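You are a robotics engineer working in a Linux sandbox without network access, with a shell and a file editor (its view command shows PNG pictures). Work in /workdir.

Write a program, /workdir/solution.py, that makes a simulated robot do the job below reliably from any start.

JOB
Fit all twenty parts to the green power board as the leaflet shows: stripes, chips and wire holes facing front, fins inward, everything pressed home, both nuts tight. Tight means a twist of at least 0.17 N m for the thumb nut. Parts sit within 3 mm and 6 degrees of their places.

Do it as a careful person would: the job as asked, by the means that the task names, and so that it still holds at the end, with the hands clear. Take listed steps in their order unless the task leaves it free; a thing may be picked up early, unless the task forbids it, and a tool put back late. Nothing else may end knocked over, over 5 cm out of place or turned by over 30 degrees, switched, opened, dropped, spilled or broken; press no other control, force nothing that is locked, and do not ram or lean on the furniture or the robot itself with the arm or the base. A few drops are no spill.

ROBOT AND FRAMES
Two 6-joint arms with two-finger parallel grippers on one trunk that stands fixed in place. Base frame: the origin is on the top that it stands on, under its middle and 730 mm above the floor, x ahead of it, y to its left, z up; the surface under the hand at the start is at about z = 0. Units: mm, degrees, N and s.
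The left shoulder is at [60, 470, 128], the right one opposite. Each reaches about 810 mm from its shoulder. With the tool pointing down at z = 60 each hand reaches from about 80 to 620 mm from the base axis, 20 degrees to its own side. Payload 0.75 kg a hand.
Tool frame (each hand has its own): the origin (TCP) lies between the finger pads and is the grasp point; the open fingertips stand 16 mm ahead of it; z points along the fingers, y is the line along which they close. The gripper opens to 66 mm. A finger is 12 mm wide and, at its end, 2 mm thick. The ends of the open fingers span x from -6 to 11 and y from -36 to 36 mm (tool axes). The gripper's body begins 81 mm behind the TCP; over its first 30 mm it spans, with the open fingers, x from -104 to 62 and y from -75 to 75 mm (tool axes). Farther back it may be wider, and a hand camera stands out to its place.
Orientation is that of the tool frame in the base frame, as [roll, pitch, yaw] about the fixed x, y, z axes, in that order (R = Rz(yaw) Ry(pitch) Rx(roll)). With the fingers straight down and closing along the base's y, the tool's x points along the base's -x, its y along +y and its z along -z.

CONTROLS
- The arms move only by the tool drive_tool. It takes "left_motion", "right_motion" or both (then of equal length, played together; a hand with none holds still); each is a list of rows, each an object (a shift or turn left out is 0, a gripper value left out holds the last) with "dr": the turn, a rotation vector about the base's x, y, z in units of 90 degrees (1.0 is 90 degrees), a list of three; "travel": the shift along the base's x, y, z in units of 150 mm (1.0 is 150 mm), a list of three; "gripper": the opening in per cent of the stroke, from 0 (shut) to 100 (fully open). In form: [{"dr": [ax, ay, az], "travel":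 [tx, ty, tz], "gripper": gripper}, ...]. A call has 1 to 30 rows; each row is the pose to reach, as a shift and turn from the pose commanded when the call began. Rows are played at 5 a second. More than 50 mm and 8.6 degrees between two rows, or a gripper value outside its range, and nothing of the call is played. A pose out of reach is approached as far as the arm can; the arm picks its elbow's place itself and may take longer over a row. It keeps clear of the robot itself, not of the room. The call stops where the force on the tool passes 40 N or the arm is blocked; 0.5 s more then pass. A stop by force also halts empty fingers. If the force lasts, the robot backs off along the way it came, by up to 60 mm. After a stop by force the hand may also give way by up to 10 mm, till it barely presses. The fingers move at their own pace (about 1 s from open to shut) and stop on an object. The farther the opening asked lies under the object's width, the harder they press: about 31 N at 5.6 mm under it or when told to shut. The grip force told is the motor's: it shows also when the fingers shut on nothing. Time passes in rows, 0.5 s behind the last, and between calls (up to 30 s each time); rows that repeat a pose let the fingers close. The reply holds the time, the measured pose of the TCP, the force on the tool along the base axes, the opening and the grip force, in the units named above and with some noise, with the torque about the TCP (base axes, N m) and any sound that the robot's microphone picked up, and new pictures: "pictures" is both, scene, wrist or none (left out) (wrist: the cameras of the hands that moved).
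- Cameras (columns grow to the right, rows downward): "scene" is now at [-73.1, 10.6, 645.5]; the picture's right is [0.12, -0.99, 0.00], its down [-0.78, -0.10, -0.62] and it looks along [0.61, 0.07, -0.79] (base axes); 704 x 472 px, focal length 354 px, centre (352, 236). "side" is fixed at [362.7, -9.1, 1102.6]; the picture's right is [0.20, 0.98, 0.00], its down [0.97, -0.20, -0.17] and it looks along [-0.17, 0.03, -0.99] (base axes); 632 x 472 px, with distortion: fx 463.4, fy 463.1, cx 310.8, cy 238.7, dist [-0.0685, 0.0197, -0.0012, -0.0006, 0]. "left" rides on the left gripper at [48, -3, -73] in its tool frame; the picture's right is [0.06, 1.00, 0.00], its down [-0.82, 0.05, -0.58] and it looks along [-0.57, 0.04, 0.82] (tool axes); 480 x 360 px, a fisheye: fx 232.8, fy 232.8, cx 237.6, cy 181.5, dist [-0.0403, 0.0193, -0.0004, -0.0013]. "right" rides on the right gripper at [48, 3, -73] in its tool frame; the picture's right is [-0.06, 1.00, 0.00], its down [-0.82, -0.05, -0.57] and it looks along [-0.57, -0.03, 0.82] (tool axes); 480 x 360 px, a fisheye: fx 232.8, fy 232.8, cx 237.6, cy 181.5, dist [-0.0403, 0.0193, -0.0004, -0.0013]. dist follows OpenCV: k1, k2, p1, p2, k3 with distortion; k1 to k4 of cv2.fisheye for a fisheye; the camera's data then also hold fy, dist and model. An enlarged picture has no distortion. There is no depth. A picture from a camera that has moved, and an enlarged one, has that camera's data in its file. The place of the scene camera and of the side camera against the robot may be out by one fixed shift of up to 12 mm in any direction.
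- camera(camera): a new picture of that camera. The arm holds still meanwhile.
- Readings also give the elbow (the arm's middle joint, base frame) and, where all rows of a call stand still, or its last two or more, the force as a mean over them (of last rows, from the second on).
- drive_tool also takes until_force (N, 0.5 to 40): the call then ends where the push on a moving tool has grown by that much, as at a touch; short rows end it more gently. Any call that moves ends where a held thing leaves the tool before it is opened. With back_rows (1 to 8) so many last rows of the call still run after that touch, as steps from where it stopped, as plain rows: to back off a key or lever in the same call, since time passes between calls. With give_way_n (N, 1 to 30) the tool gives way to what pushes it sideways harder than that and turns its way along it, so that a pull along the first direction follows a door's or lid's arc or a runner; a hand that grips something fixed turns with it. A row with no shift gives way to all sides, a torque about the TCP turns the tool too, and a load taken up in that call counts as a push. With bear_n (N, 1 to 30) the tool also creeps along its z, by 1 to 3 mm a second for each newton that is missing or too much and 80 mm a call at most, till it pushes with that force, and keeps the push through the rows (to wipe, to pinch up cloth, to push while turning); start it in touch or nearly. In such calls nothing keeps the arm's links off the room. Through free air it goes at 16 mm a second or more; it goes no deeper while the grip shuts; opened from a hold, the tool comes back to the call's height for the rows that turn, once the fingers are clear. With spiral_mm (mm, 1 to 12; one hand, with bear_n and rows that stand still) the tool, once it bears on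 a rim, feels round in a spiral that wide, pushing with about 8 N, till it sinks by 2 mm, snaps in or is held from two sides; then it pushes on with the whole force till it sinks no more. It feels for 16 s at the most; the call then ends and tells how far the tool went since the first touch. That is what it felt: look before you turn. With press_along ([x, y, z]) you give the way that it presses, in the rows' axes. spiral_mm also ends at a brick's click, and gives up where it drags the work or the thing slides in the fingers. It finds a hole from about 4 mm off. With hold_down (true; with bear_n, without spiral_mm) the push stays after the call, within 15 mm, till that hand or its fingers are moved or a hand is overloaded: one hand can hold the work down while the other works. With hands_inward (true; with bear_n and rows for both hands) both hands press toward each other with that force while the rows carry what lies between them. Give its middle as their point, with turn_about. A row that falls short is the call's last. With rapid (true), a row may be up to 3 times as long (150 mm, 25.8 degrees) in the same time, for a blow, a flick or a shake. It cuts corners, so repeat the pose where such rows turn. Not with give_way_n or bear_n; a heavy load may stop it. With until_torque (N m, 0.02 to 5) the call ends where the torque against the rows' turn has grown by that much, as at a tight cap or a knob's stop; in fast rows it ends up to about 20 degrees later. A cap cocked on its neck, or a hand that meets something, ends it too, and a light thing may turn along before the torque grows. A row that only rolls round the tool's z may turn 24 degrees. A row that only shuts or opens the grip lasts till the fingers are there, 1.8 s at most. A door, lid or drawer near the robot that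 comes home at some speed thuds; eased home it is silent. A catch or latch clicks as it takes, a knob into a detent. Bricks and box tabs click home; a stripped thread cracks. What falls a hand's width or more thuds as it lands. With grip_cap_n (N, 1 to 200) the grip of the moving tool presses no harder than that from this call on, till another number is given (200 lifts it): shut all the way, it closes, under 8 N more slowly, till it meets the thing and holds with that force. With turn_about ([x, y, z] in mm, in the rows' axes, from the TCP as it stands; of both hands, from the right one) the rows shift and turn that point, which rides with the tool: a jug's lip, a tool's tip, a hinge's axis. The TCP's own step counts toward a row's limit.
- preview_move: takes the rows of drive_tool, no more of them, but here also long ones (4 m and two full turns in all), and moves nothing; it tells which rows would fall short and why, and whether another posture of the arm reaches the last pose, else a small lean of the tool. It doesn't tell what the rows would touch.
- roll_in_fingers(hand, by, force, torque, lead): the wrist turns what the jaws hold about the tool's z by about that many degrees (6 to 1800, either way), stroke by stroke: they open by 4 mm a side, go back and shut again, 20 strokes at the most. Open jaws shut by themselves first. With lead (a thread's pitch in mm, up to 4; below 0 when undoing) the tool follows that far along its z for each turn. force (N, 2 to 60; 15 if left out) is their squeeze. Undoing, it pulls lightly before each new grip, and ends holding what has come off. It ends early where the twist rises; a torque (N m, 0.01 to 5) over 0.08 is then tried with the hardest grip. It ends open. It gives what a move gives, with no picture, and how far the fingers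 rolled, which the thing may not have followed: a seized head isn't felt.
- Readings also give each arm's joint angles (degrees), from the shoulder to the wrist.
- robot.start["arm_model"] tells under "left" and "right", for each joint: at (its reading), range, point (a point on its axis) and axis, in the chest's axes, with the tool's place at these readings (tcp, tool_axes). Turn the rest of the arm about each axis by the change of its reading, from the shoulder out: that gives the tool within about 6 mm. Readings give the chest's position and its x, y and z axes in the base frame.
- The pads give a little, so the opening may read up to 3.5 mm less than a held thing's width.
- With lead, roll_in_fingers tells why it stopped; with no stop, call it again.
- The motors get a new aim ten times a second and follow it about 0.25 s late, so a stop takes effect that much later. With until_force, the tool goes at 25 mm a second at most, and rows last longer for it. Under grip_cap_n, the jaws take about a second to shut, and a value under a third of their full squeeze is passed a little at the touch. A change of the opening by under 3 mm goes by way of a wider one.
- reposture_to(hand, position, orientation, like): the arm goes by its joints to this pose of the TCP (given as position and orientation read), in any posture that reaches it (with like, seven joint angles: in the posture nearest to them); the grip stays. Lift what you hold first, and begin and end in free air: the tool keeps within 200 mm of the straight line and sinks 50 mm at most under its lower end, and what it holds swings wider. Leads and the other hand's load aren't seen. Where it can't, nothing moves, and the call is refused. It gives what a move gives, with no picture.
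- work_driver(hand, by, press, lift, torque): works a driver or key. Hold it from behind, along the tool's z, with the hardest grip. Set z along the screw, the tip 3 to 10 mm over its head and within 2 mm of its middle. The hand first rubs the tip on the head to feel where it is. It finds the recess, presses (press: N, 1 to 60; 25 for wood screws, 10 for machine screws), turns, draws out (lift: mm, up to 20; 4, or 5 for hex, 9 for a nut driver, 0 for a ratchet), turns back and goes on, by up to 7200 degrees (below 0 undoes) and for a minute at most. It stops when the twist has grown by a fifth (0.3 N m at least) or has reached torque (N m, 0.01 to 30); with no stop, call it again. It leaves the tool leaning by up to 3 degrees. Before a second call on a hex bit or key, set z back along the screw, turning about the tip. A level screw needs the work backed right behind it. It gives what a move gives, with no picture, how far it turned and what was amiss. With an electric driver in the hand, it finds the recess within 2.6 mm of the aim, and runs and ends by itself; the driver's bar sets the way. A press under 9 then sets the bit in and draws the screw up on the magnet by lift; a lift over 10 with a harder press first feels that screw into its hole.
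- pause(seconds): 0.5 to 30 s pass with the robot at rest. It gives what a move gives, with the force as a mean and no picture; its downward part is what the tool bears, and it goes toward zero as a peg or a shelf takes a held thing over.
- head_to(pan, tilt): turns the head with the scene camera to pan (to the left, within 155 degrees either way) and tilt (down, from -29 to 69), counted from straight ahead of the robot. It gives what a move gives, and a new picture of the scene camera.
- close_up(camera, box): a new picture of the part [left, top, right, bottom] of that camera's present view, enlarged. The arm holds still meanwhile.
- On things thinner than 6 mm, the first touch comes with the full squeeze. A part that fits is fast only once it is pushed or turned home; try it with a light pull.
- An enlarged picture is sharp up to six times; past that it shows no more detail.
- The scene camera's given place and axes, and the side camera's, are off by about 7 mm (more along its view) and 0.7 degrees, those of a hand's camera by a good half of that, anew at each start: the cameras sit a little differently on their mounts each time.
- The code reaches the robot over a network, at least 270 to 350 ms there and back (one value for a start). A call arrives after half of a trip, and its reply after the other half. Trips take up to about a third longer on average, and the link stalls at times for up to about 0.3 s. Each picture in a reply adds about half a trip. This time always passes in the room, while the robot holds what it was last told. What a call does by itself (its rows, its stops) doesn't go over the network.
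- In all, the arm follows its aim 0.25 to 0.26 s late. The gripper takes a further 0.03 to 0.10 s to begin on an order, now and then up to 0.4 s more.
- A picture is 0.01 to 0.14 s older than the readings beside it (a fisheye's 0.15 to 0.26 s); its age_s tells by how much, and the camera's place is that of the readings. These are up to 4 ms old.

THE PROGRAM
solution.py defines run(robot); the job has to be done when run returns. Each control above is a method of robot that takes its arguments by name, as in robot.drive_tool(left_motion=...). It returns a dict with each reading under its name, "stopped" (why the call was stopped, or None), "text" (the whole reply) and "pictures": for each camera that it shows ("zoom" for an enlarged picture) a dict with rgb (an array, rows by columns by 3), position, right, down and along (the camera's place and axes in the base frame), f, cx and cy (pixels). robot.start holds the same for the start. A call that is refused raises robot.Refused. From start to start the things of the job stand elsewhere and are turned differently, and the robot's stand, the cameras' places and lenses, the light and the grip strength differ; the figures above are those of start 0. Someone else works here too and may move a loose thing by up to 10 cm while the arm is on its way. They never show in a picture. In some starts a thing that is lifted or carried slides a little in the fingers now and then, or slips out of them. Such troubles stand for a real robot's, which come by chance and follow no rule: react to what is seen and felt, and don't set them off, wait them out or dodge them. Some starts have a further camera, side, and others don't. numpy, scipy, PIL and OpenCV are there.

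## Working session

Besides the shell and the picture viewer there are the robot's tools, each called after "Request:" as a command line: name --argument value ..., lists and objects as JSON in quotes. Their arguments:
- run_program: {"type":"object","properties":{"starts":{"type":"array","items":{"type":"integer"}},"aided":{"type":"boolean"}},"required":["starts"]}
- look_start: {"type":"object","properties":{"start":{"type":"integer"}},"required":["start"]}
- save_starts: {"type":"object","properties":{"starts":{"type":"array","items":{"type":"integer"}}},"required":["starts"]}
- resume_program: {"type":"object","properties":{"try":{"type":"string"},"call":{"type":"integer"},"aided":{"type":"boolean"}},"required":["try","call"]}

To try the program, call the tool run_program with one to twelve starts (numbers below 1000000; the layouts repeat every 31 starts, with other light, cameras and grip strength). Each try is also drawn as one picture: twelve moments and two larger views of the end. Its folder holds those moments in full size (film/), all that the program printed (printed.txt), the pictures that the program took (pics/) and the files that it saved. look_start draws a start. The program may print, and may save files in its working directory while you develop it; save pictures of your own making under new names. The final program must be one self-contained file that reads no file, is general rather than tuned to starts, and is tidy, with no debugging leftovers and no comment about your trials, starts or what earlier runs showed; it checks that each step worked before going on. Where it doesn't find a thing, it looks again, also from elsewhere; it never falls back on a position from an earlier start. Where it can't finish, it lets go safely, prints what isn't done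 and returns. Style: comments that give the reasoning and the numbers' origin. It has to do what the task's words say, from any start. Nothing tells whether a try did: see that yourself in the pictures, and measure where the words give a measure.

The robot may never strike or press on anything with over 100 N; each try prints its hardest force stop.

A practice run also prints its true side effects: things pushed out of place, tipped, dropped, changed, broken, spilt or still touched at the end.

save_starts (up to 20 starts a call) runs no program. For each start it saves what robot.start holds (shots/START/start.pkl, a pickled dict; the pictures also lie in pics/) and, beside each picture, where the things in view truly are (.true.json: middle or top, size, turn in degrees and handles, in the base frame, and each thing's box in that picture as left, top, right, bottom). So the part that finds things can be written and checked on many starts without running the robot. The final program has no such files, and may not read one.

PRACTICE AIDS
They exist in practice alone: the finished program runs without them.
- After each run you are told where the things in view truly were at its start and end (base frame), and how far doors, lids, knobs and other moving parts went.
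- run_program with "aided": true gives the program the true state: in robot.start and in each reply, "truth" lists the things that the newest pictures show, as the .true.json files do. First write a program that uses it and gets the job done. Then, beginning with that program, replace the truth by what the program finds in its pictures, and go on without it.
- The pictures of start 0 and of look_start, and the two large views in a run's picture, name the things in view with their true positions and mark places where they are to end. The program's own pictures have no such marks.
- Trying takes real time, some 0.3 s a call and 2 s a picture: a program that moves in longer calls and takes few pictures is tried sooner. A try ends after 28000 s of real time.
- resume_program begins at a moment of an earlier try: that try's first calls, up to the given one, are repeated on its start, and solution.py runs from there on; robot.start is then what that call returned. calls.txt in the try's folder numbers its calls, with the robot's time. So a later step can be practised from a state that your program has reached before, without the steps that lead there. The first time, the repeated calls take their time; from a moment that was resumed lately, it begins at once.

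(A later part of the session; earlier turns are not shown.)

```bash
cd /workdir; tail -24 runs/010_start2/log.txt | cut -c1-500; for s in 1 3; do sed -n '/^23 /,$p' runs/010_start$s/log.txt | grep -v "fit bear" | sed 's/+-.*//' | cut -c1-130; echo; done
```

```text
21 34s    drive r 8  [339.7, -486.0, 281.8] F [-2.5, 0.5, -1.0] o 40.0 0.1 
22 34s {'stopped': None, 'text': "right hand would fall short: row 6 (row 6: the arm would meet the robot's body; short by 64.0 mm and 0.0 degrees; no clear posture reaches the last pose from here)", 'right hand would fall short': "row 6 (row 6: the arm would meet the robot's body; short by 64.0 mm and 0.0 degrees; no clear posture reaches the last pose from here)"}
32 34s -20 110  ? X X X X X X X X X X X
43 34s -20 130  ? X X X X X . X X X X X
54 34s -20 150  ? X X X X . . . . X X X
65 34s -20 170  ? X X . . . . . . . X X
76 34s -20 190  ? . . . . . . . . . . X
87 34s -20 210  ? . . . . . . . . . . X
98 34s -20 230  ? . . . . . . . . . . X
109 34s 0 110  ? X X X X X X X X X X X
115 34s {'stopped': None, 'text': "right hand would fall short: row 4 (row 4: the arm would meet the robot's body; short by 6.0 mm and 0.0 degrees; no clear posture reaches the last pose from here; it does with the tool turned by [-15.0, 1.0, 0.0] degrees about the base axes)", 'right hand would fall short': "row 4 (row 4: the arm would meet the robot's body; short by 6.0 mm and 0.0 degrees; no clear posture reaches the last pose from here; it does with the tool turned by [-15.0, 1.0, 0.0] degre
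120 34s 0 130  ? X X X X X X X X X X X
131 34s 0 150  ? X X X X X . . X X X X
142 34s 0 170  ? . . . . . . . . . . X
153 34s 0 190  ? . . . . . . . . . . X
164 34s 0 210  ? . . . . . . . . . . X
175 34s 0 230  ? . . . . . . . . . . X
186 34s 20 110  ? X X X X X X X X X X X
197 34s 20 130  ? X X X X X X X X X X X
208 34s 20 150  ? . X X X X X X X X X X
219 34s 20 170  ? . . . X X . X X . . X
230 34s 20 190  ? . . . . . . . . . . X
241 34s 20 210  ? . . . . . . . . . . X
252 34s 20 230  ? . . . . . . . . . . X
23 40s    drive r 15  [332.4, -341.4, 75.5] F [3.0, 2.1, -0.2] o 47.9 0.0 
23 40s   sag [-0.1  -0.2   0.37 -0.17 -0.1   0.1 ] miss [ 1.47 -1.42  0.62  0.16  0.03  0.11]
25 40s   fit part q0.90 242 [ 0.06  0.04 -0.47  0.07 -0.12  0.03]  
26 46s    drive r 16  [332.4, -339.5, 37.8] F [-0.9, 0.0, -2.0] o 47.9 0.1 
26 46s   sag [ 0.27 -0.23  0.43 -0.58  0.14  0.7 ] miss [ 1.33  0.49  0.05  0.37  0.18 -0.03]
26 46s   at grip, by readings [ 1.33  0.49  0.05  0.37  0.18 -0.03]
27 46s   at grip, seen [ 1.02  0.42  0.32  0.38 -0.01  0.  ]
28 48s    drive r 2  [332.6, -339.6, 38.0] F [0.2, 0.7, -0.2] o 28.9 32.7 
28 48s   shut [ 0.84  0.3   0.12  0.38 -0.11 -0.  ]
29 50s    drive r 5  [329.9, -340.7, 56.8] F [0.6, -0.5, -5.8] o 28.9 33.2 
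30 50s   fit part q0.96 181 [-0.28  0.    0.1  -0.52 -0.18  0.12]  
30 50s   hold [-1.08 -0.   -0.02 -0.52 -0.07  0.11]
31 53s    drive r 5  [327.9, -339.8, 128.7] F [0.6, 0.7, -5.0] o 28.9 33.5 
32 56s    drive r 10  [391.3, -44.6, 132.5] F [-8.5, -11.0, -4.5] o 28.9 32.6 
33 60s    drive r 16  [389.3, -42.0, 61.9] F [3.9, 4.0, 1.1] o 28.9 33.2 
33 60s   sag [ 0.42  0.96  0.3  -0.84  0.06  0.51] miss [ 0.64  0.03 10.56  0.94  0.39 -0.38]
35 60s   fit part q0.92 182 [ 0.09 -0.01  3.24  0.17  0.32 -0.26]  
35 60s   hold [-1.   -0.01  3.23 -0.34  0.25 -0.14]
36 65s    drive r 13  [388.9, -42.9, 60.0] F [-0.4, 1.0, -1.1] o 28.9 33.4 
36 65s   sag [ 0.32  0.9   0.88 -0.96 -0.18  0.54] miss [-0.05 -2.16  2.44  0.3   0.08  0.1 ]
36 65s   by readings [ 0.01 -2.31  9.57 -0.3   0.08 -0.1 ]
37 65s   seen [ 0.04 -1.96 10.   -0.27  0.1  -0.17]
38 69s    drive r 13  [390.9, -40.9, 63.7] F [0.9, 1.2, -0.5] o 28.9 32.9 
38 69s   sag [ 0.12  0.8   0.76 -0.85 -0.39  0.22] miss [-2.04  0.21 -1.63 -0.41 -0.18 -0.1 ]
38 69s   by readings [ 2.12  0.41 13.64  0.41 -0.18  0.1 ]
39 69s   seen [ 2.11  0.26 13.28  0.37 -0.21  0.12]
40 71s    drive r 3  [390.2, -41.1, 62.7] F [5.4, 5.6, 2.1] o 28.9 32.9 
40 71s 9 [ 1.37 -0.01 12.28  0.27 -0.11  0.13]
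41 72s    drive r 2  [390.1, -41.0, 62.5] F [3.0, 2.1, 0.1] o 28.9 33.1 
41 72s 7 [ 1.27  0.09 12.08  0.27 -0.11  0.13]
42 74s    drive r 2  [390.0, -40.3, 61.9] F [3.2, 3.1, 2.0] o 28.9 33.0 
42 74s 5 [ 1.23  0.89 11.49  0.48 -0.31  0.16]
43 75s    drive r 2  [390.0, -39.9, 61.0] F [4.0, 3.9, 1.8] o 28.9 33.1 
43 75s 3 [ 1.22  1.3  10.59  0.49 -0.31  0.16]
44 77s    drive r 2  [389.4, -40.6, 57.7] F [-0.2, -1.2, 0.0] o 28.9 33.5 
44 77s 1 [ 0.6   0.52  7.32  0.39 -0.31  0.2 ]
45 78s    drive r 2  [389.6, -40.3, 57.5] F [2.2, 1.3, 1.7] o 28.9 32.8 
45 78s -1 [ 0.83  0.87  7.13  0.49 -0.41  0.21]
46 79s    drive r 2  [389.3, -39.4, 56.1] F [3.0, 3.6, 2.4] o 28.9 33.0 
46 79s -3 [ 0.53  1.86  5.72  0.7  -0.5   0.24]
47 81s    drive r 2  [389.4, -39.1, 55.8] F [-0.9, -2.0, 1.3] o 28.9 32.9 
47 81s -6 [ 0.63  2.17  5.42  0.7  -0.5   0.24]
48 82s    drive r 2  [389.7, -39.0, 55.2] F [2.3, 1.8, 9.3] o 28.9 33.4 
48 82s -9 [ 0.97  2.35  4.83  0.83 -0.62 -0.25]
49 83s    drive r 2  [390.0, -38.2, 55.4] F [3.5, 4.3, 13.4] o 28.9 32.8 
49 83s -12 [ 1.3   3.21  5.03  0.93 -0.72 -0.25]
51 83s   fit part q0.93 185 [-0.01 -0.04  0.01  0.15  0.09  0.09]  
51 83s   hold [-1.   -0.06  3.24 -0.2   0.34 -0.05]
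51 83s seen [ 1.53  3.17  5.21  0.79 -0.68 -0.27]
52 86s    drive r 4  [388.5, -40.0, 55.5] F [-1.2, -1.6, -0.4] o 28.9 32.8 
52 86s -12 [-0.1   1.12  5.3   0.38 -0.28 -0.19]
53 88s    drive r 2  [388.1, -40.1, 55.6] F [-5.2, -5.6, -1.7] o 44.9 0.1 
54 90s    drive r 5  [385.5, -42.0, 77.0] F [0.3, -0.1, -4.4] o 44.9 0.0 
56 90s   fit part q0.91 256 [-0.63  1.06  5.24 -0.22 -1.45 -0.42]  

23 39s    drive r 15  [295.6, -324.2, 74.8] F [2.1, 1.5, 0.0] o 47.9 0.2 
23 39s   sag [ 0.5  -0.28  0.12 -0.99  0.36  0.98] miss [ 0.96 -1.53 -0.89  0.76 -0.42 -0.03]
25 39s   fit part q0.91 238 [ 0.09 -0.04 -0.57  0.04 -0.14  0.09]  
26 44s    drive r 16  [293.9, -326.7, 38.6] F [0.8, -0.3, -2.3] o 47.9 0.1 
26 44s   sag [ 0.73 -0.4   0.3  -1.32  0.44  1.64] miss [ 1.14 -0.64  0.17  0.29 -0.06  0.2 ]
26 44s   at grip, by readings [ 1.14 -0.64  0.17  0.29 -0.06  0.2 ]
27 44s   at grip, seen [ 2.13 -2.06 -0.01  0.16 -0.46  0.23]
28 47s    drive r 2  [294.3, -326.2, 38.7] F [1.5, 0.4, -0.2] o 28.9 26.0 
28 47s   shut [ 1.88 -1.48 -0.08  0.06 -0.47  0.23]
29 48s    drive r 5  [292.2, -326.4, 58.7] F [-0.5, -0.1, -6.0] o 28.9 26.3 
30 48s   fit part q0.97 179 [-0.34 -0.09  0.27 -0.08 -1.13 -0.15]  
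30 48s   hold [-2.09 -0.09  0.3  -0.08 -0.67 -0.15]
31 51s    drive r 5  [292.0, -323.5, 126.8] F [0.3, 0.5, -4.5] o 28.9 25.6 
32 54s    drive r 10  [388.0, -41.3, 130.3] F [-7.9, -11.1, -3.0] o 28.9 25.7 
33 58s    drive r 16  [386.9, -42.1, 63.5] F [-1.3, -0.4, -1.5] o 28.9 25.7 
33 58s   sag [ 0.29  0.59  0.71 -0.75 -0.32  0.48] miss [-1.87 -1.43 11.61  0.15  0.86 -0.63]
35 58s   fit part q0.96 180 [ 0.    0.03  0.01 -0.3  -0.01 -0.12]  
35 58s   hold [-2.09 -0.05  0.32 -0.38 -0.68 -0.27]
36 63s    drive r 13  [387.3, -37.1, 60.3] F [1.7, 3.2, -0.9] o 28.9 26.6 
36 63s   sag [ 0.3   0.77  0.61 -0.7  -0.28  0.55] miss [-0.    0.27  1.2   0.08  0.13  0.05]
36 63s   by readings [-0.06  0.23 10.8  -0.08  0.13 -0.05]
37 63s   seen [-0.23  0.2  10.65 -0.1   0.16 -0.02]
38 67s    drive r 13  [387.4, -38.5, 59.6] F [4.6, 5.8, 0.3] o 28.9 25.3 
38 67s   sag [ 0.28  0.93  0.68 -0.81 -0.12  0.57] miss [-0.02 -1.13  1.98  0.4   0.16  0.02]
38 67s   by readings [-0.08 -1.31 10.03 -0.4   0.17 -0.01]
39 67s   seen [-0.08 -1.38 10.16 -0.4   0.19 -0.04]
40 69s    drive r 2  [388.0, -37.4, 59.5] F [3.2, 3.0, 0.0] o 28.9 25.9 
40 69s 9 [ 0.53 -0.15 10.01 -0.1  -0.01 -0.03]
41 70s    drive r 2  [388.5, -36.8, 59.6] F [3.5, 2.3, 0.3] o 28.9 25.9 
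41 70s 7 [ 1.09  0.51 10.12 -0.   -0.22 -0.03]
42 71s    drive r 2  [389.2, -36.0, 59.3] F [4.8, 5.1, 1.1] o 28.9 26.0 
42 71s 5 [ 1.74  1.42  9.75  0.3  -0.32 -0.02]
43 72s    drive r 2  [388.6, -36.3, 57.7] F [0.3, -0.1, -0.5] o 28.9 26.2 
43 72s 3 [ 1.1   1.16  8.17  0.32 -0.32 -0.09]
44 74s    drive r 2  [389.3, -35.9, 57.4] F [3.9, 4.8, 1.9] o 28.9 26.2 
44 74s 1 [ 1.81  1.59  7.84  0.41 -0.42 -0.09]
45 75s    drive r 2  [388.5, -36.5, 54.4] F [-1.0, 0.1, 1.1] o 28.9 26.3 
45 75s -1 [ 0.95  0.99  4.86  0.33 -0.42 -0.04]
46 76s    drive r 2  [388.5, -36.5, 54.3] F [1.5, 2.1, 2.5] o 28.9 25.9 
46 76s -3 [ 0.92  1.04  4.75  0.43 -0.42 -0.04]
47 78s    drive r 2  [388.5, -36.3, 53.5] F [2.5, 2.2, 7.2] o 28.9 25.6 
47 78s -6 [ 0.89  1.17  3.91  0.32 -0.31  0.06]
48 79s    drive r 2  [388.3, -36.9, 50.7] F [1.1, 0.4, 3.9] o 28.9 26.2 
48 79s -9 [ 0.61  0.65  1.12  0.44 -0.4   0.11]
49 80s    drive r 2  [388.4, -36.9, 49.3] F [-0.4, -1.0, 5.4] o 28.9 26.2 
49 80s -12 [ 0.68  0.65 -0.3   0.44 -0.39  0.13]
51 80s   fit part q0.95 182 [ 0.16 -0.05 -0.2   0.35 -0.94  0.2 ]  
51 80s   hold [-1.94 -0.11  0.08 -0.03 -1.62 -0.08]
51 80s seen [ 0.87  0.44  0.18  0.17 -1.25 -0.03]
52 83s    drive r 4  [387.5, -37.0, 51.8] F [-6.0, -8.0, -2.6] o 28.9 26.0 
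52 83s -12 [-0.31  0.31  2.52  0.37 -0.55 -0.18]
53 85s    drive r 2  [387.5, -36.7, 52.1] F [-4.2, -4.9, -2.2] o 44.8 0.0 
54 86s    drive r 5  [386.6, -38.0, 73.7] F [-0.9, -1.0, -5.4] o 44.8 0.1 
56 86s   fit part q0.92 251 [-0.14  0.23 -0.73 -0.03 -1.34 -0.02]  
```

```bash
cd /workdir && ls && wc -l src/*.py exp/*.py && cat src/a_geo.py src/b_see.py
```

```text
build.py
dev
exp
mont.py
pics
runs
shots
solution.py
src
start0
tmp
  143 src/a_geo.py
  226 src/b_see.py
  188 src/c_models.py
  238 src/d_arm.py
   51 src/e_kit.py
  163 src/f_job.py
   22 src/z_dbg.py
   20 exp/e1.py
   37 exp/e2.py
 1088 total
import functools
import itertools

import cv2
import numpy as np
from scipy.spatial import ConvexHull
from scipy.spatial.transform import Rotation


# ------------------------------------------------------------------------------------------------
# Poses are 4 x 4 matrices, in millimetres. Angles are in degrees unless a name says otherwise.
# ------------------------------------------------------------------------------------------------

def pose(x=0.0, y=0.0, z=0.0, yaw=0.0, pitch=0.0, roll=0.0):
    T = np.eye(4)
    T[:3, :3] = Rotation.from_euler('xyz', [roll, pitch, yaw], degrees=True).as_matrix()
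    T[:3, 3] = x, y, z
    return T


def step(d):
    """The pose of a shift d[:3] and a rotation vector d[3:]."""
    T = np.eye(4)
    T[:3, :3] = Rotation.from_rotvec(d[3:], degrees=True).as_matrix()
    T[:3, 3] = d[:3]
    return T


def unstep(T):
    return np.r_[T[:3, 3], Rotation.from_matrix(T[:3, :3]).as_rotvec(degrees=True)]


def apply(T, points):
    return np.asarray(points) @ T[:3, :3].T + T[:3, 3]


def yaw_of(T):
    return np.degrees(np.arctan2(T[1, 0], T[0, 0]))


def tilt_of(T):
    return np.degrees(np.arccos(min(1.0, T[2, 2])))


def wrap(angle, period=360.0):
    return (angle + period / 2) % period - period / 2


inv = np.linalg.inv
norm = np.linalg.norm


# ------------------------------------------------------------------------------------------------
# Things are modelled as coloured convex solids; prints and holes are very flat solids on top.
# ------------------------------------------------------------------------------------------------

class Solid:
    """The convex hull of some points. One that isn't `traced` only hides what lies behind it."""

    def __init__(self, points, colour, traced=True):
        self.points, self.colour, self.traced = np.asarray(points, float), colour, traced

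    def moved(self, T):
        return Solid(apply(T, self.points), self.colour, self.traced)


def box(x, y, z, colour, bevel=0.0, traced=True):
    """A box over three ranges (a number r stands for -r to r), its edges cut off by `bevel`."""
    spans = np.array([(-s, s) if np.isscalar(s) else s for s in (x, y, z)], float)
    middle, half = spans.mean(1), np.abs(spans[:, 1] - spans[:, 0]) / 2
    corners = np.array(list(itertools.product((-1, 1), repeat=3)))
    cuts = 1 - np.eye(3) if bevel else np.zeros((1, 3))
    return Solid(np.vstack([middle + corners * (half - bevel * c) for c in cuts]), colour, traced)


def arc(radius, z, start=0.0, end=360.0, sides=48):
    a = np.radians(np.linspace(start, end, sides, endpoint=end - start < 360))
    return np.c_[radius * np.cos(a), radius * np.sin(a), np.full(sides, z)]


def turned(profile, colour, traced=True, **kw):
    """A body of revolution about z, from (radius, z) pairs."""
    return Solid(np.vstack([arc(r, z, **kw) for r, z in profile]), colour, traced)


def flat(outline, colour, layer=1):
    """A print on a level face: a pyramid so low that only its rim shows as an edge."""
    rim = np.asarray(outline, float) + (0, 0, 0.004 * layer)
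    return Solid(np.vstack([rim, rim.mean(0) + (0, 0, 0.003)]), colour)


def disc(x, y, z, radius, colour, layer=1):
    return flat(arc(radius, z, sides=32) + (x, y, 0), colour, layer)


def patch(x, y, z, half_x, half_y, colour, layer=1):
    return flat([(x + i * half_x, y + j * half_y, z) for i in (-1, 1) for j in (-1, 1)], colour, layer)


class Shape:
    """Solids joined to one rigid thing, with the tables that rays and edge tracing need."""

    def __init__(self, solids):
        self.solids = solids
        self.points = np.vstack([s.points for s in solids])
        self.colours = np.array([s.colour for s in solids], float)
        self.centres = np.array([(s.points.min(0) + s.points.max(0)) / 2 for s in solids])
        self.radii = np.array([norm(s.points - c, axis=1).max() for s, c in zip(solids, self.centres)])
        self.planes, ends, faces, first = [], [np.zeros((0, 2), int)], [np.zeros((0, 2, 3))], 0
        for solid in solids:
            hull = ConvexHull(solid.points)
            self.planes.append(hull.equations[np.unique(hull.equations.round(6), axis=0, return_index=True)[1]])
            i, k = np.nonzero(hull.neighbors > np.arange(len(hull.neighbors))[:, None])
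            normals = np.stack([hull.equations[i, :3], hull.equations[hull.neighbors[i, k], :3]], 1)
            real = solid.traced & ((normals[:, 0] * normals[:, 1]).sum(1) < 0.9999)
            ends.append(first + np.c_[hull.simplices[i, (k + 1) % 3], hull.simplices[i, (k + 2) % 3]][real])
            faces.append(normals[real])
            first += len(solid.points)
        self.ends, self.faces = np.vstack(ends), np.vstack(faces)
        self.sharp = (self.faces[:, 0] * self.faces[:, 1]).sum(1) < np.cos(np.radians(25))

    def blank(self):
        """The same thing without edges to trace."""
        return Shape([Solid(s.points, s.colour, False) for s in self.solids])


def cast(things, origin, rays):
    """Distance, colour and index of the first of `things`, (shape, pose) pairs, on each unit ray."""
    distance = np.full(len(rays), np.inf)
    colour, which = np.full((len(rays), 3), np.nan), np.full(len(rays), -1)
    for index, (shape, T) in enumerate(things):
        o, d = apply(inv(T), origin), rays @ T[:3, :3]
        centres = shape.centres - o
        passes = (centres ** 2).sum(1)[:, None] - (centres @ d.T) ** 2 < shape.radii[:, None] ** 2
        for k in np.nonzero(passes.any(1))[0]:
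            near, planes = np.nonzero(passes[k])[0], shape.planes[k]
            slope = d[near] @ planes[:, :3].T
            t = -(planes[:, :3] @ o + planes[:, 3]) / np.where(slope == 0, 1e-12, slope)
            enter, leave = np.where(slope < 0, t, 0).max(1), np.where(slope >= 0, t, np.inf).min(1)
            hit = (enter < leave) & (enter < distance[near])
            distance[near[hit]], colour[near[hit]], which[near[hit]] = enter[hit], shape.colours[k], index
    return distance, colour, which
# ------------------------------------------------------------------------------------------------
# Finding modelled things in pictures
# ------------------------------------------------------------------------------------------------

def camera_pose(picture):
    T = np.eye(4)
    T[:3, :3] = Rotation.from_matrix(np.array([picture[k] for k in ('right', 'down', 'along')]).T).as_matrix()
    T[:3, 3] = picture['position']
    return T


class View:
    """A picture without distortion, and the pose that its camera is taken to have."""

    def __init__(self, picture, T):
        self.rgb = cv2.GaussianBlur(picture['rgb'].astype(np.float32), (0, 0), 0.7)
        self.f, self.centre, self.T = picture['f'], np.array([picture['cx'], picture['cy']]), T
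        self.size = np.array(self.rgb.shape[1::-1])
        self.raw = picture['rgb']  #DBG

    def project(self, points):
        p = apply(inv(self.T), points)
        return self.f * p[..., :2] / np.maximum(p[..., 2:], 1.0) + self.centre

    def rays(self, pixels):
        d = np.c_[(pixels - self.centre) / self.f, np.ones(len(pixels))] @ self.T[:3, :3].T
        return d / norm(d, axis=1)[:, None]

    def holds(self, pixels, margin=3):
        return ((pixels > margin) & (pixels < self.size - margin)).all(-1)

    def read(self, pixels):
        """Colours at a two-dimensional array of places; a pixel's middle lies at .5."""
        return cv2.remap(self.rgb, (pixels - 0.5).astype(np.float32), None, cv2.INTER_CUBIC,
                         borderMode=cv2.BORDER_REPLICATE)


def tint(rgb):
    """Log colour, with brightness counting little: it changes with shade, the hue hardly does."""
    logs = np.log(np.maximum(rgb, 0) + 12)
    return logs - 0.6 * logs.mean(-1, keepdims=True)


class Trace:
    """Points on the edges of `things` that the view should show, and the edges found near them."""

    def __init__(self, view, things, others, spacing=4.0, most=900):
        self.view = view
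        eye, ends, self.source = view.T[:3, 3], [], []
        for shape, T in things:
            towards = apply(inv(T), eye) - shape.points[shape.ends[:, 0]]
            lit = (shape.faces * towards[:, None]).sum(2) > 0
            shown = shape.ends[(lit[:, 0] != lit[:, 1]) | (shape.sharp & lit.all(1))]
            ends.append(apply(T, shape.points)[shown])
            self.source.append(shown)
        ends = np.vstack(ends)
        depth = apply(inv(view.T), ends.mean(1))[:, 2]
        pixels = view.project(ends)
        seen = (depth > 20) & (pixels.max(1) > 0).all(1) & (pixels.min(1) < view.size).all(1)
        across = np.cross(ends[:, 1] - ends[:, 0], (ends.mean(1) - eye) / norm(ends.mean(1) - eye, axis=1)[:, None])
        lengths = np.r_[0, np.cumsum(seen * norm(across, axis=1) * view.f / np.maximum(depth, 20))]
        marks = np.arange(spacing / 2, lengths[-1], spacing)
        edge = np.searchsorted(lengths, marks) - 1
        share = (marks - lengths[edge]) / (lengths[edge + 1] - lengths[edge])
        direction = ends[edge, 1] - ends[edge, 0]
        points = ends[edge, 0] + share[:, None] * direction
        pixels = view.project(points)
        along = view.project(points + 1e-3 * direction) - pixels
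        normals = along[:, ::-1] * (1, -1) / np.maximum(norm(along, axis=1), 1e-12)[:, None]
        keep = np.nonzero(view.holds(pixels))[0]
        sides = np.vstack([pixels[keep] + s * normals[keep] for s in (0, -1, 1)])
        distance, colour, _ = cast(things + others, eye, view.rays(sides))
        free = np.nonzero(distance[:len(keep)] > norm(points[keep] - eye, axis=1) - 0.3)[0]
        free = free[np.linspace(0, len(free) - 1, min(most, len(free))).astype(int)]
        keep, colour = keep[free], colour.reshape(3, -1, 3)[:, free]
        self.points, self.pixels, self.normals = points[keep], pixels[keep], normals[keep]
        self.edge, self.share = edge[keep], share[keep]
        self.contrast = tint(colour[2]) - tint(colour[1])

    def slopes(self, pivot):
        """How far each point moves across its edge, in pixels, per unit of a step made at `pivot`."""
        local = apply(inv(pivot), self.points)
        moved = [self.view.project(apply(pivot @ step(0.01 * e), local)) for e in np.eye(6)]
        return np.stack([((m - self.pixels) * self.normals).sum(1) / 0.01 for m in moved], 1)

    def measure(self, reach, folds=True):
        """Offsets and weights of the likeliest edges within `reach` pixels of each point.

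        Folds within one colour are faint and would be drawn to a stronger edge next to them, so
        they are of use only once the pose is nearly right.
        """
        s = np.arange(-reach - 3, reach + 4.0)
        line = self.pixels[:, None] + s[:, None] * self.normals[:, None]
        aside = self.normals[:, None, ::-1] * (1, -1)
        rgb = sum(self.view.read(line + t * aside) for t in (-1.5, 0, 1.5)) / 3
        rise = norm(rgb[:, 3:-1] - rgb[:, 1:-3], axis=2)
        left, mid, right = rise[:, :-2], rise[:, 1:-1], rise[:, 2:]
        peak = (mid > left) & (mid >= right) & self.view.holds(line[:, 3:-3], 1)
        offset = s[3:-3] + 0.5 * (left - right) / np.minimum(left - 2 * mid + right, -1e-6)
        strength = (mid / (rgb[:, 3:-3].mean(2) + 40)) ** 2
        # An edge between two known colours has to change the right way; a fold may change either way.
        change = tint(rgb[:, 5:-1]) - tint(rgb[:, 1:-5])
        contrast = np.nan_to_num(self.contrast)[:, None]
        agree = (change * contrast).sum(2) / (norm(change, axis=2) * norm(contrast, axis=2) + 1e-6)
        known = norm(contrast, axis=2) > 0.05
        self.sure = known[:, 0] | np.isnan(self.contrast[:, 0])
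        trust = np.where(known, np.clip(0.35 + 0.8 * agree, 0.03, 1), np.where(self.sure[:, None], 0.7, 0.3 * folds))
        weight = peak * trust * strength / (strength + 0.12 ** 2)
        best = np.argsort(-weight, axis=1)[:, :5 + int(reach) // 8]
        return np.take_along_axis(offset * peak, best, 1), np.take_along_axis(weight, best, 1)


def match(slopes, offsets, weights, blur, starts, stiffness, centre):
    """Moves each of the steps `starts` to where the edges agree best; gives them and their scores.

    Each point is drawn to the found edges within about `blur` pixels; a spring of the given
    stiffness ties the step to `centre`. Neighbouring points err together, so they count a fraction.
    """
    steps, count = starts, 0.3
    for _ in range(4):
        gap = offsets - (steps @ slopes.T)[..., None]
        pull = weights * np.exp(-0.5 * (gap / blur) ** 2)
        total = pull.sum(2) + 0.15
        hold = count * pull.sum(2) / total / blur ** 2
        information = np.einsum('hn,ni,nj->hij', hold, slopes, slopes, optimize=True) + stiffness
        force = count * ((pull * gap).sum(2) / total / blur ** 2) @ slopes - (steps - centre) @ stiffness
        steps = steps + np.linalg.solve(information, force[..., None])[..., 0]
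    spring = 0.5 * np.einsum('hi,ij,hj->h', steps - centre, stiffness, steps - centre)
    return steps, count * np.log(total / 0.15).sum(1) - spring, information


class Fit:
    """Shifts and turns `things` as one until their edges lie on those in the views.

    `sigma` is how far they may be off, as a step (mm, degrees) made at the pose `pivot`. The result
    has `move` (to multiply their poses with), `step`, `error` (its standard deviations), `count`
    (the edge points in view) and `quality` (the share of them that the picture bears out).
    """

    def __init__(self, views, things, others, pivot, sigma):
        sigma = np.array(sigma, float)
        stiffness = np.diag(sigma ** -2.0)
        self.step, self.error, self.move = np.zeros(6), sigma, np.eye(4)
        self.count = self.quality = self.score = 0
        random = np.random.default_rng(0)
        for stage in range(4):
            moved = [(shape, self.move @ T) for shape, T in things]
            self.traces = [Trace(view, moved, others, most=(350, 500, 900, 900)[stage]) for view in views]
            self.traces = [t for t in self.traces if len(t.points) > 8]
            if not self.traces:
                return
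            slopes = np.vstack([t.slopes(self.move @ pivot) for t in self.traces])
            width = (1.0, 0.25, 0.0, 0.0)[stage]
            doubt = np.percentile(norm(slopes * sigma, axis=1), 80) * width
            found = [t.measure(int(np.clip(2.5 * doubt, 5, 90)), folds=stage == 3) for t in self.traces]
            offsets, weights = (np.vstack(f) for f in zip(*found))
            steps, blur = np.zeros((1, 6)), max(doubt / 4, (1.5, 1.5, 1.5, 0.9)[stage])
            if width:
                # Try many steps drawn from the doubt, and follow the most promising ones.
                steps = np.vstack([steps, random.normal(size=(1500, 6)) * sigma * width])
                grid = np.arange(-100, 101.0)
                table = (weights[:, None] * np.exp(-0.5 * ((offsets[:, None] - grid[:, None]) / blur) ** 2)).sum(2)
                at = np.clip((steps @ slopes.T).round().astype(int) + 100, 0, 200)
                scores = np.log(table + 0.15)[np.arange(len(slopes)), at].sum(1)
                steps = steps[np.r_[0, np.argsort(-scores)[:24]]]
            while True:
                steps, scores, information = match(slopes, offsets, weights, blur, steps, stiffness, -self.step)
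                best = np.argsort(-scores)[:max(4, len(steps) * 2 // 3)]
                steps, scores, information = steps[best], scores[best], information[best]
                if blur <= (2.5, 1.2, 0.8, 0.6)[stage]:
                    break
                blur *= 0.65
            self.step = unstep(step(self.step) @ step(steps[0]))
            self.move = pivot @ step(self.step) @ inv(pivot)
        sure = np.concatenate([t.sure for t in self.traces])
        gap = offsets - (slopes @ steps[0])[:, None]
        self.borne = (weights * (np.abs(gap) < 1.2)).max(1) > 0.25
        self.count, self.quality = sure.sum(), self.borne[sure].sum() / max(sure.sum(), 1)
        self.error, self.score = np.sqrt(np.diag(inv(information[0]))), scores[0]


def find(view, things, pivot, reach, yaws, grain, ground=(), cover=()):
    """Rough search for `things` within `reach` of `pivot`, turned about it by any of `yaws`.

    The picture is redrawn as seen from above on the plane of the pivot, at `grain` mm a pixel, and
    compared by colour with the model drawn the same way, on a rim of `ground`; what `cover` hides is
    left out. Gives (misfit, move) pairs, the best first.
    """
    eye, origin = view.T[:3, 3], pivot[:3, 3]
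    corners = np.vstack([apply(T, shape.points) for shape, T in things])
    cast_down = eye + (corners - eye) * ((origin[2] - eye[2]) / (corners[:, 2:] - eye[2]))
    half = min(int(norm(cast_down - origin, axis=1).max() / grain) + 4, 80)
    shift = int(reach / grain)

    def plane(n):
        x, y = np.mgrid[-n:n + 1, -n:n + 1] * grain
        return origin + np.stack([x, y, 0 * x], -1)

    pixels = view.project(plane(half + shift))
    hidden = cast(cover, eye, view.rays(pixels.reshape(-1, 2)))[2].reshape(pixels.shape[:2]) >= 0
    seen = cv2.erode((view.holds(pixels) & ~hidden).astype(np.float32), np.ones((3, 3)))
    image = cv2.GaussianBlur(tint(view.read(pixels)), (0, 0), 0.6) * seen[..., None]
    rays = plane(half).reshape(-1, 3) - eye
    rays /= norm(rays, axis=1)[:, None]
    results = []
    for yaw in yaws:
        turn = pose(*origin, yaw) @ pose(*-origin)
        _, colour, which = cast([(shape, turn @ T) for shape, T in things] + list(ground), eye, rays)
        mask = ((which >= 0) & (which < len(things))).reshape(2 * half + 1, -1).astype(np.float32)
        if ground:
            mask = cv2.dilate(mask, np.ones((7, 7))) * (which >= 0).reshape(mask.shape)
        model = (np.nan_to_num(tint(colour)).reshape(*mask.shape, 3) * mask[..., None]).astype(np.float32)

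        def total(a, b):
            return cv2.matchTemplate(a.astype(np.float32), b.astype(np.float32), cv2.TM_CCORR)

        # Mean squared difference over the pixels in view, less most of what a colour cast explains.
        count = total(seen, mask)
        square = total((image ** 2).sum(2), mask) - 2 * total(image, model) + total(seen, (model ** 2).sum(2))
        count_safe = np.maximum(count, 1)
        bias = sum((total(image[..., c], mask) - total(seen, model[..., c])) ** 2 for c in range(3))
        misfit = (square - 0.7 * bias / count_safe) / count_safe
        misfit[count < max(0.6 * count.max(), 1)] = np.inf
        i, j = np.unravel_index(np.argmin(misfit), misfit.shape)
        results.append((misfit[i, j], pose((i - shift) * grain, (j - shift) * grain) @ turn))
    return sorted(results, key=lambda r: r[0])
```

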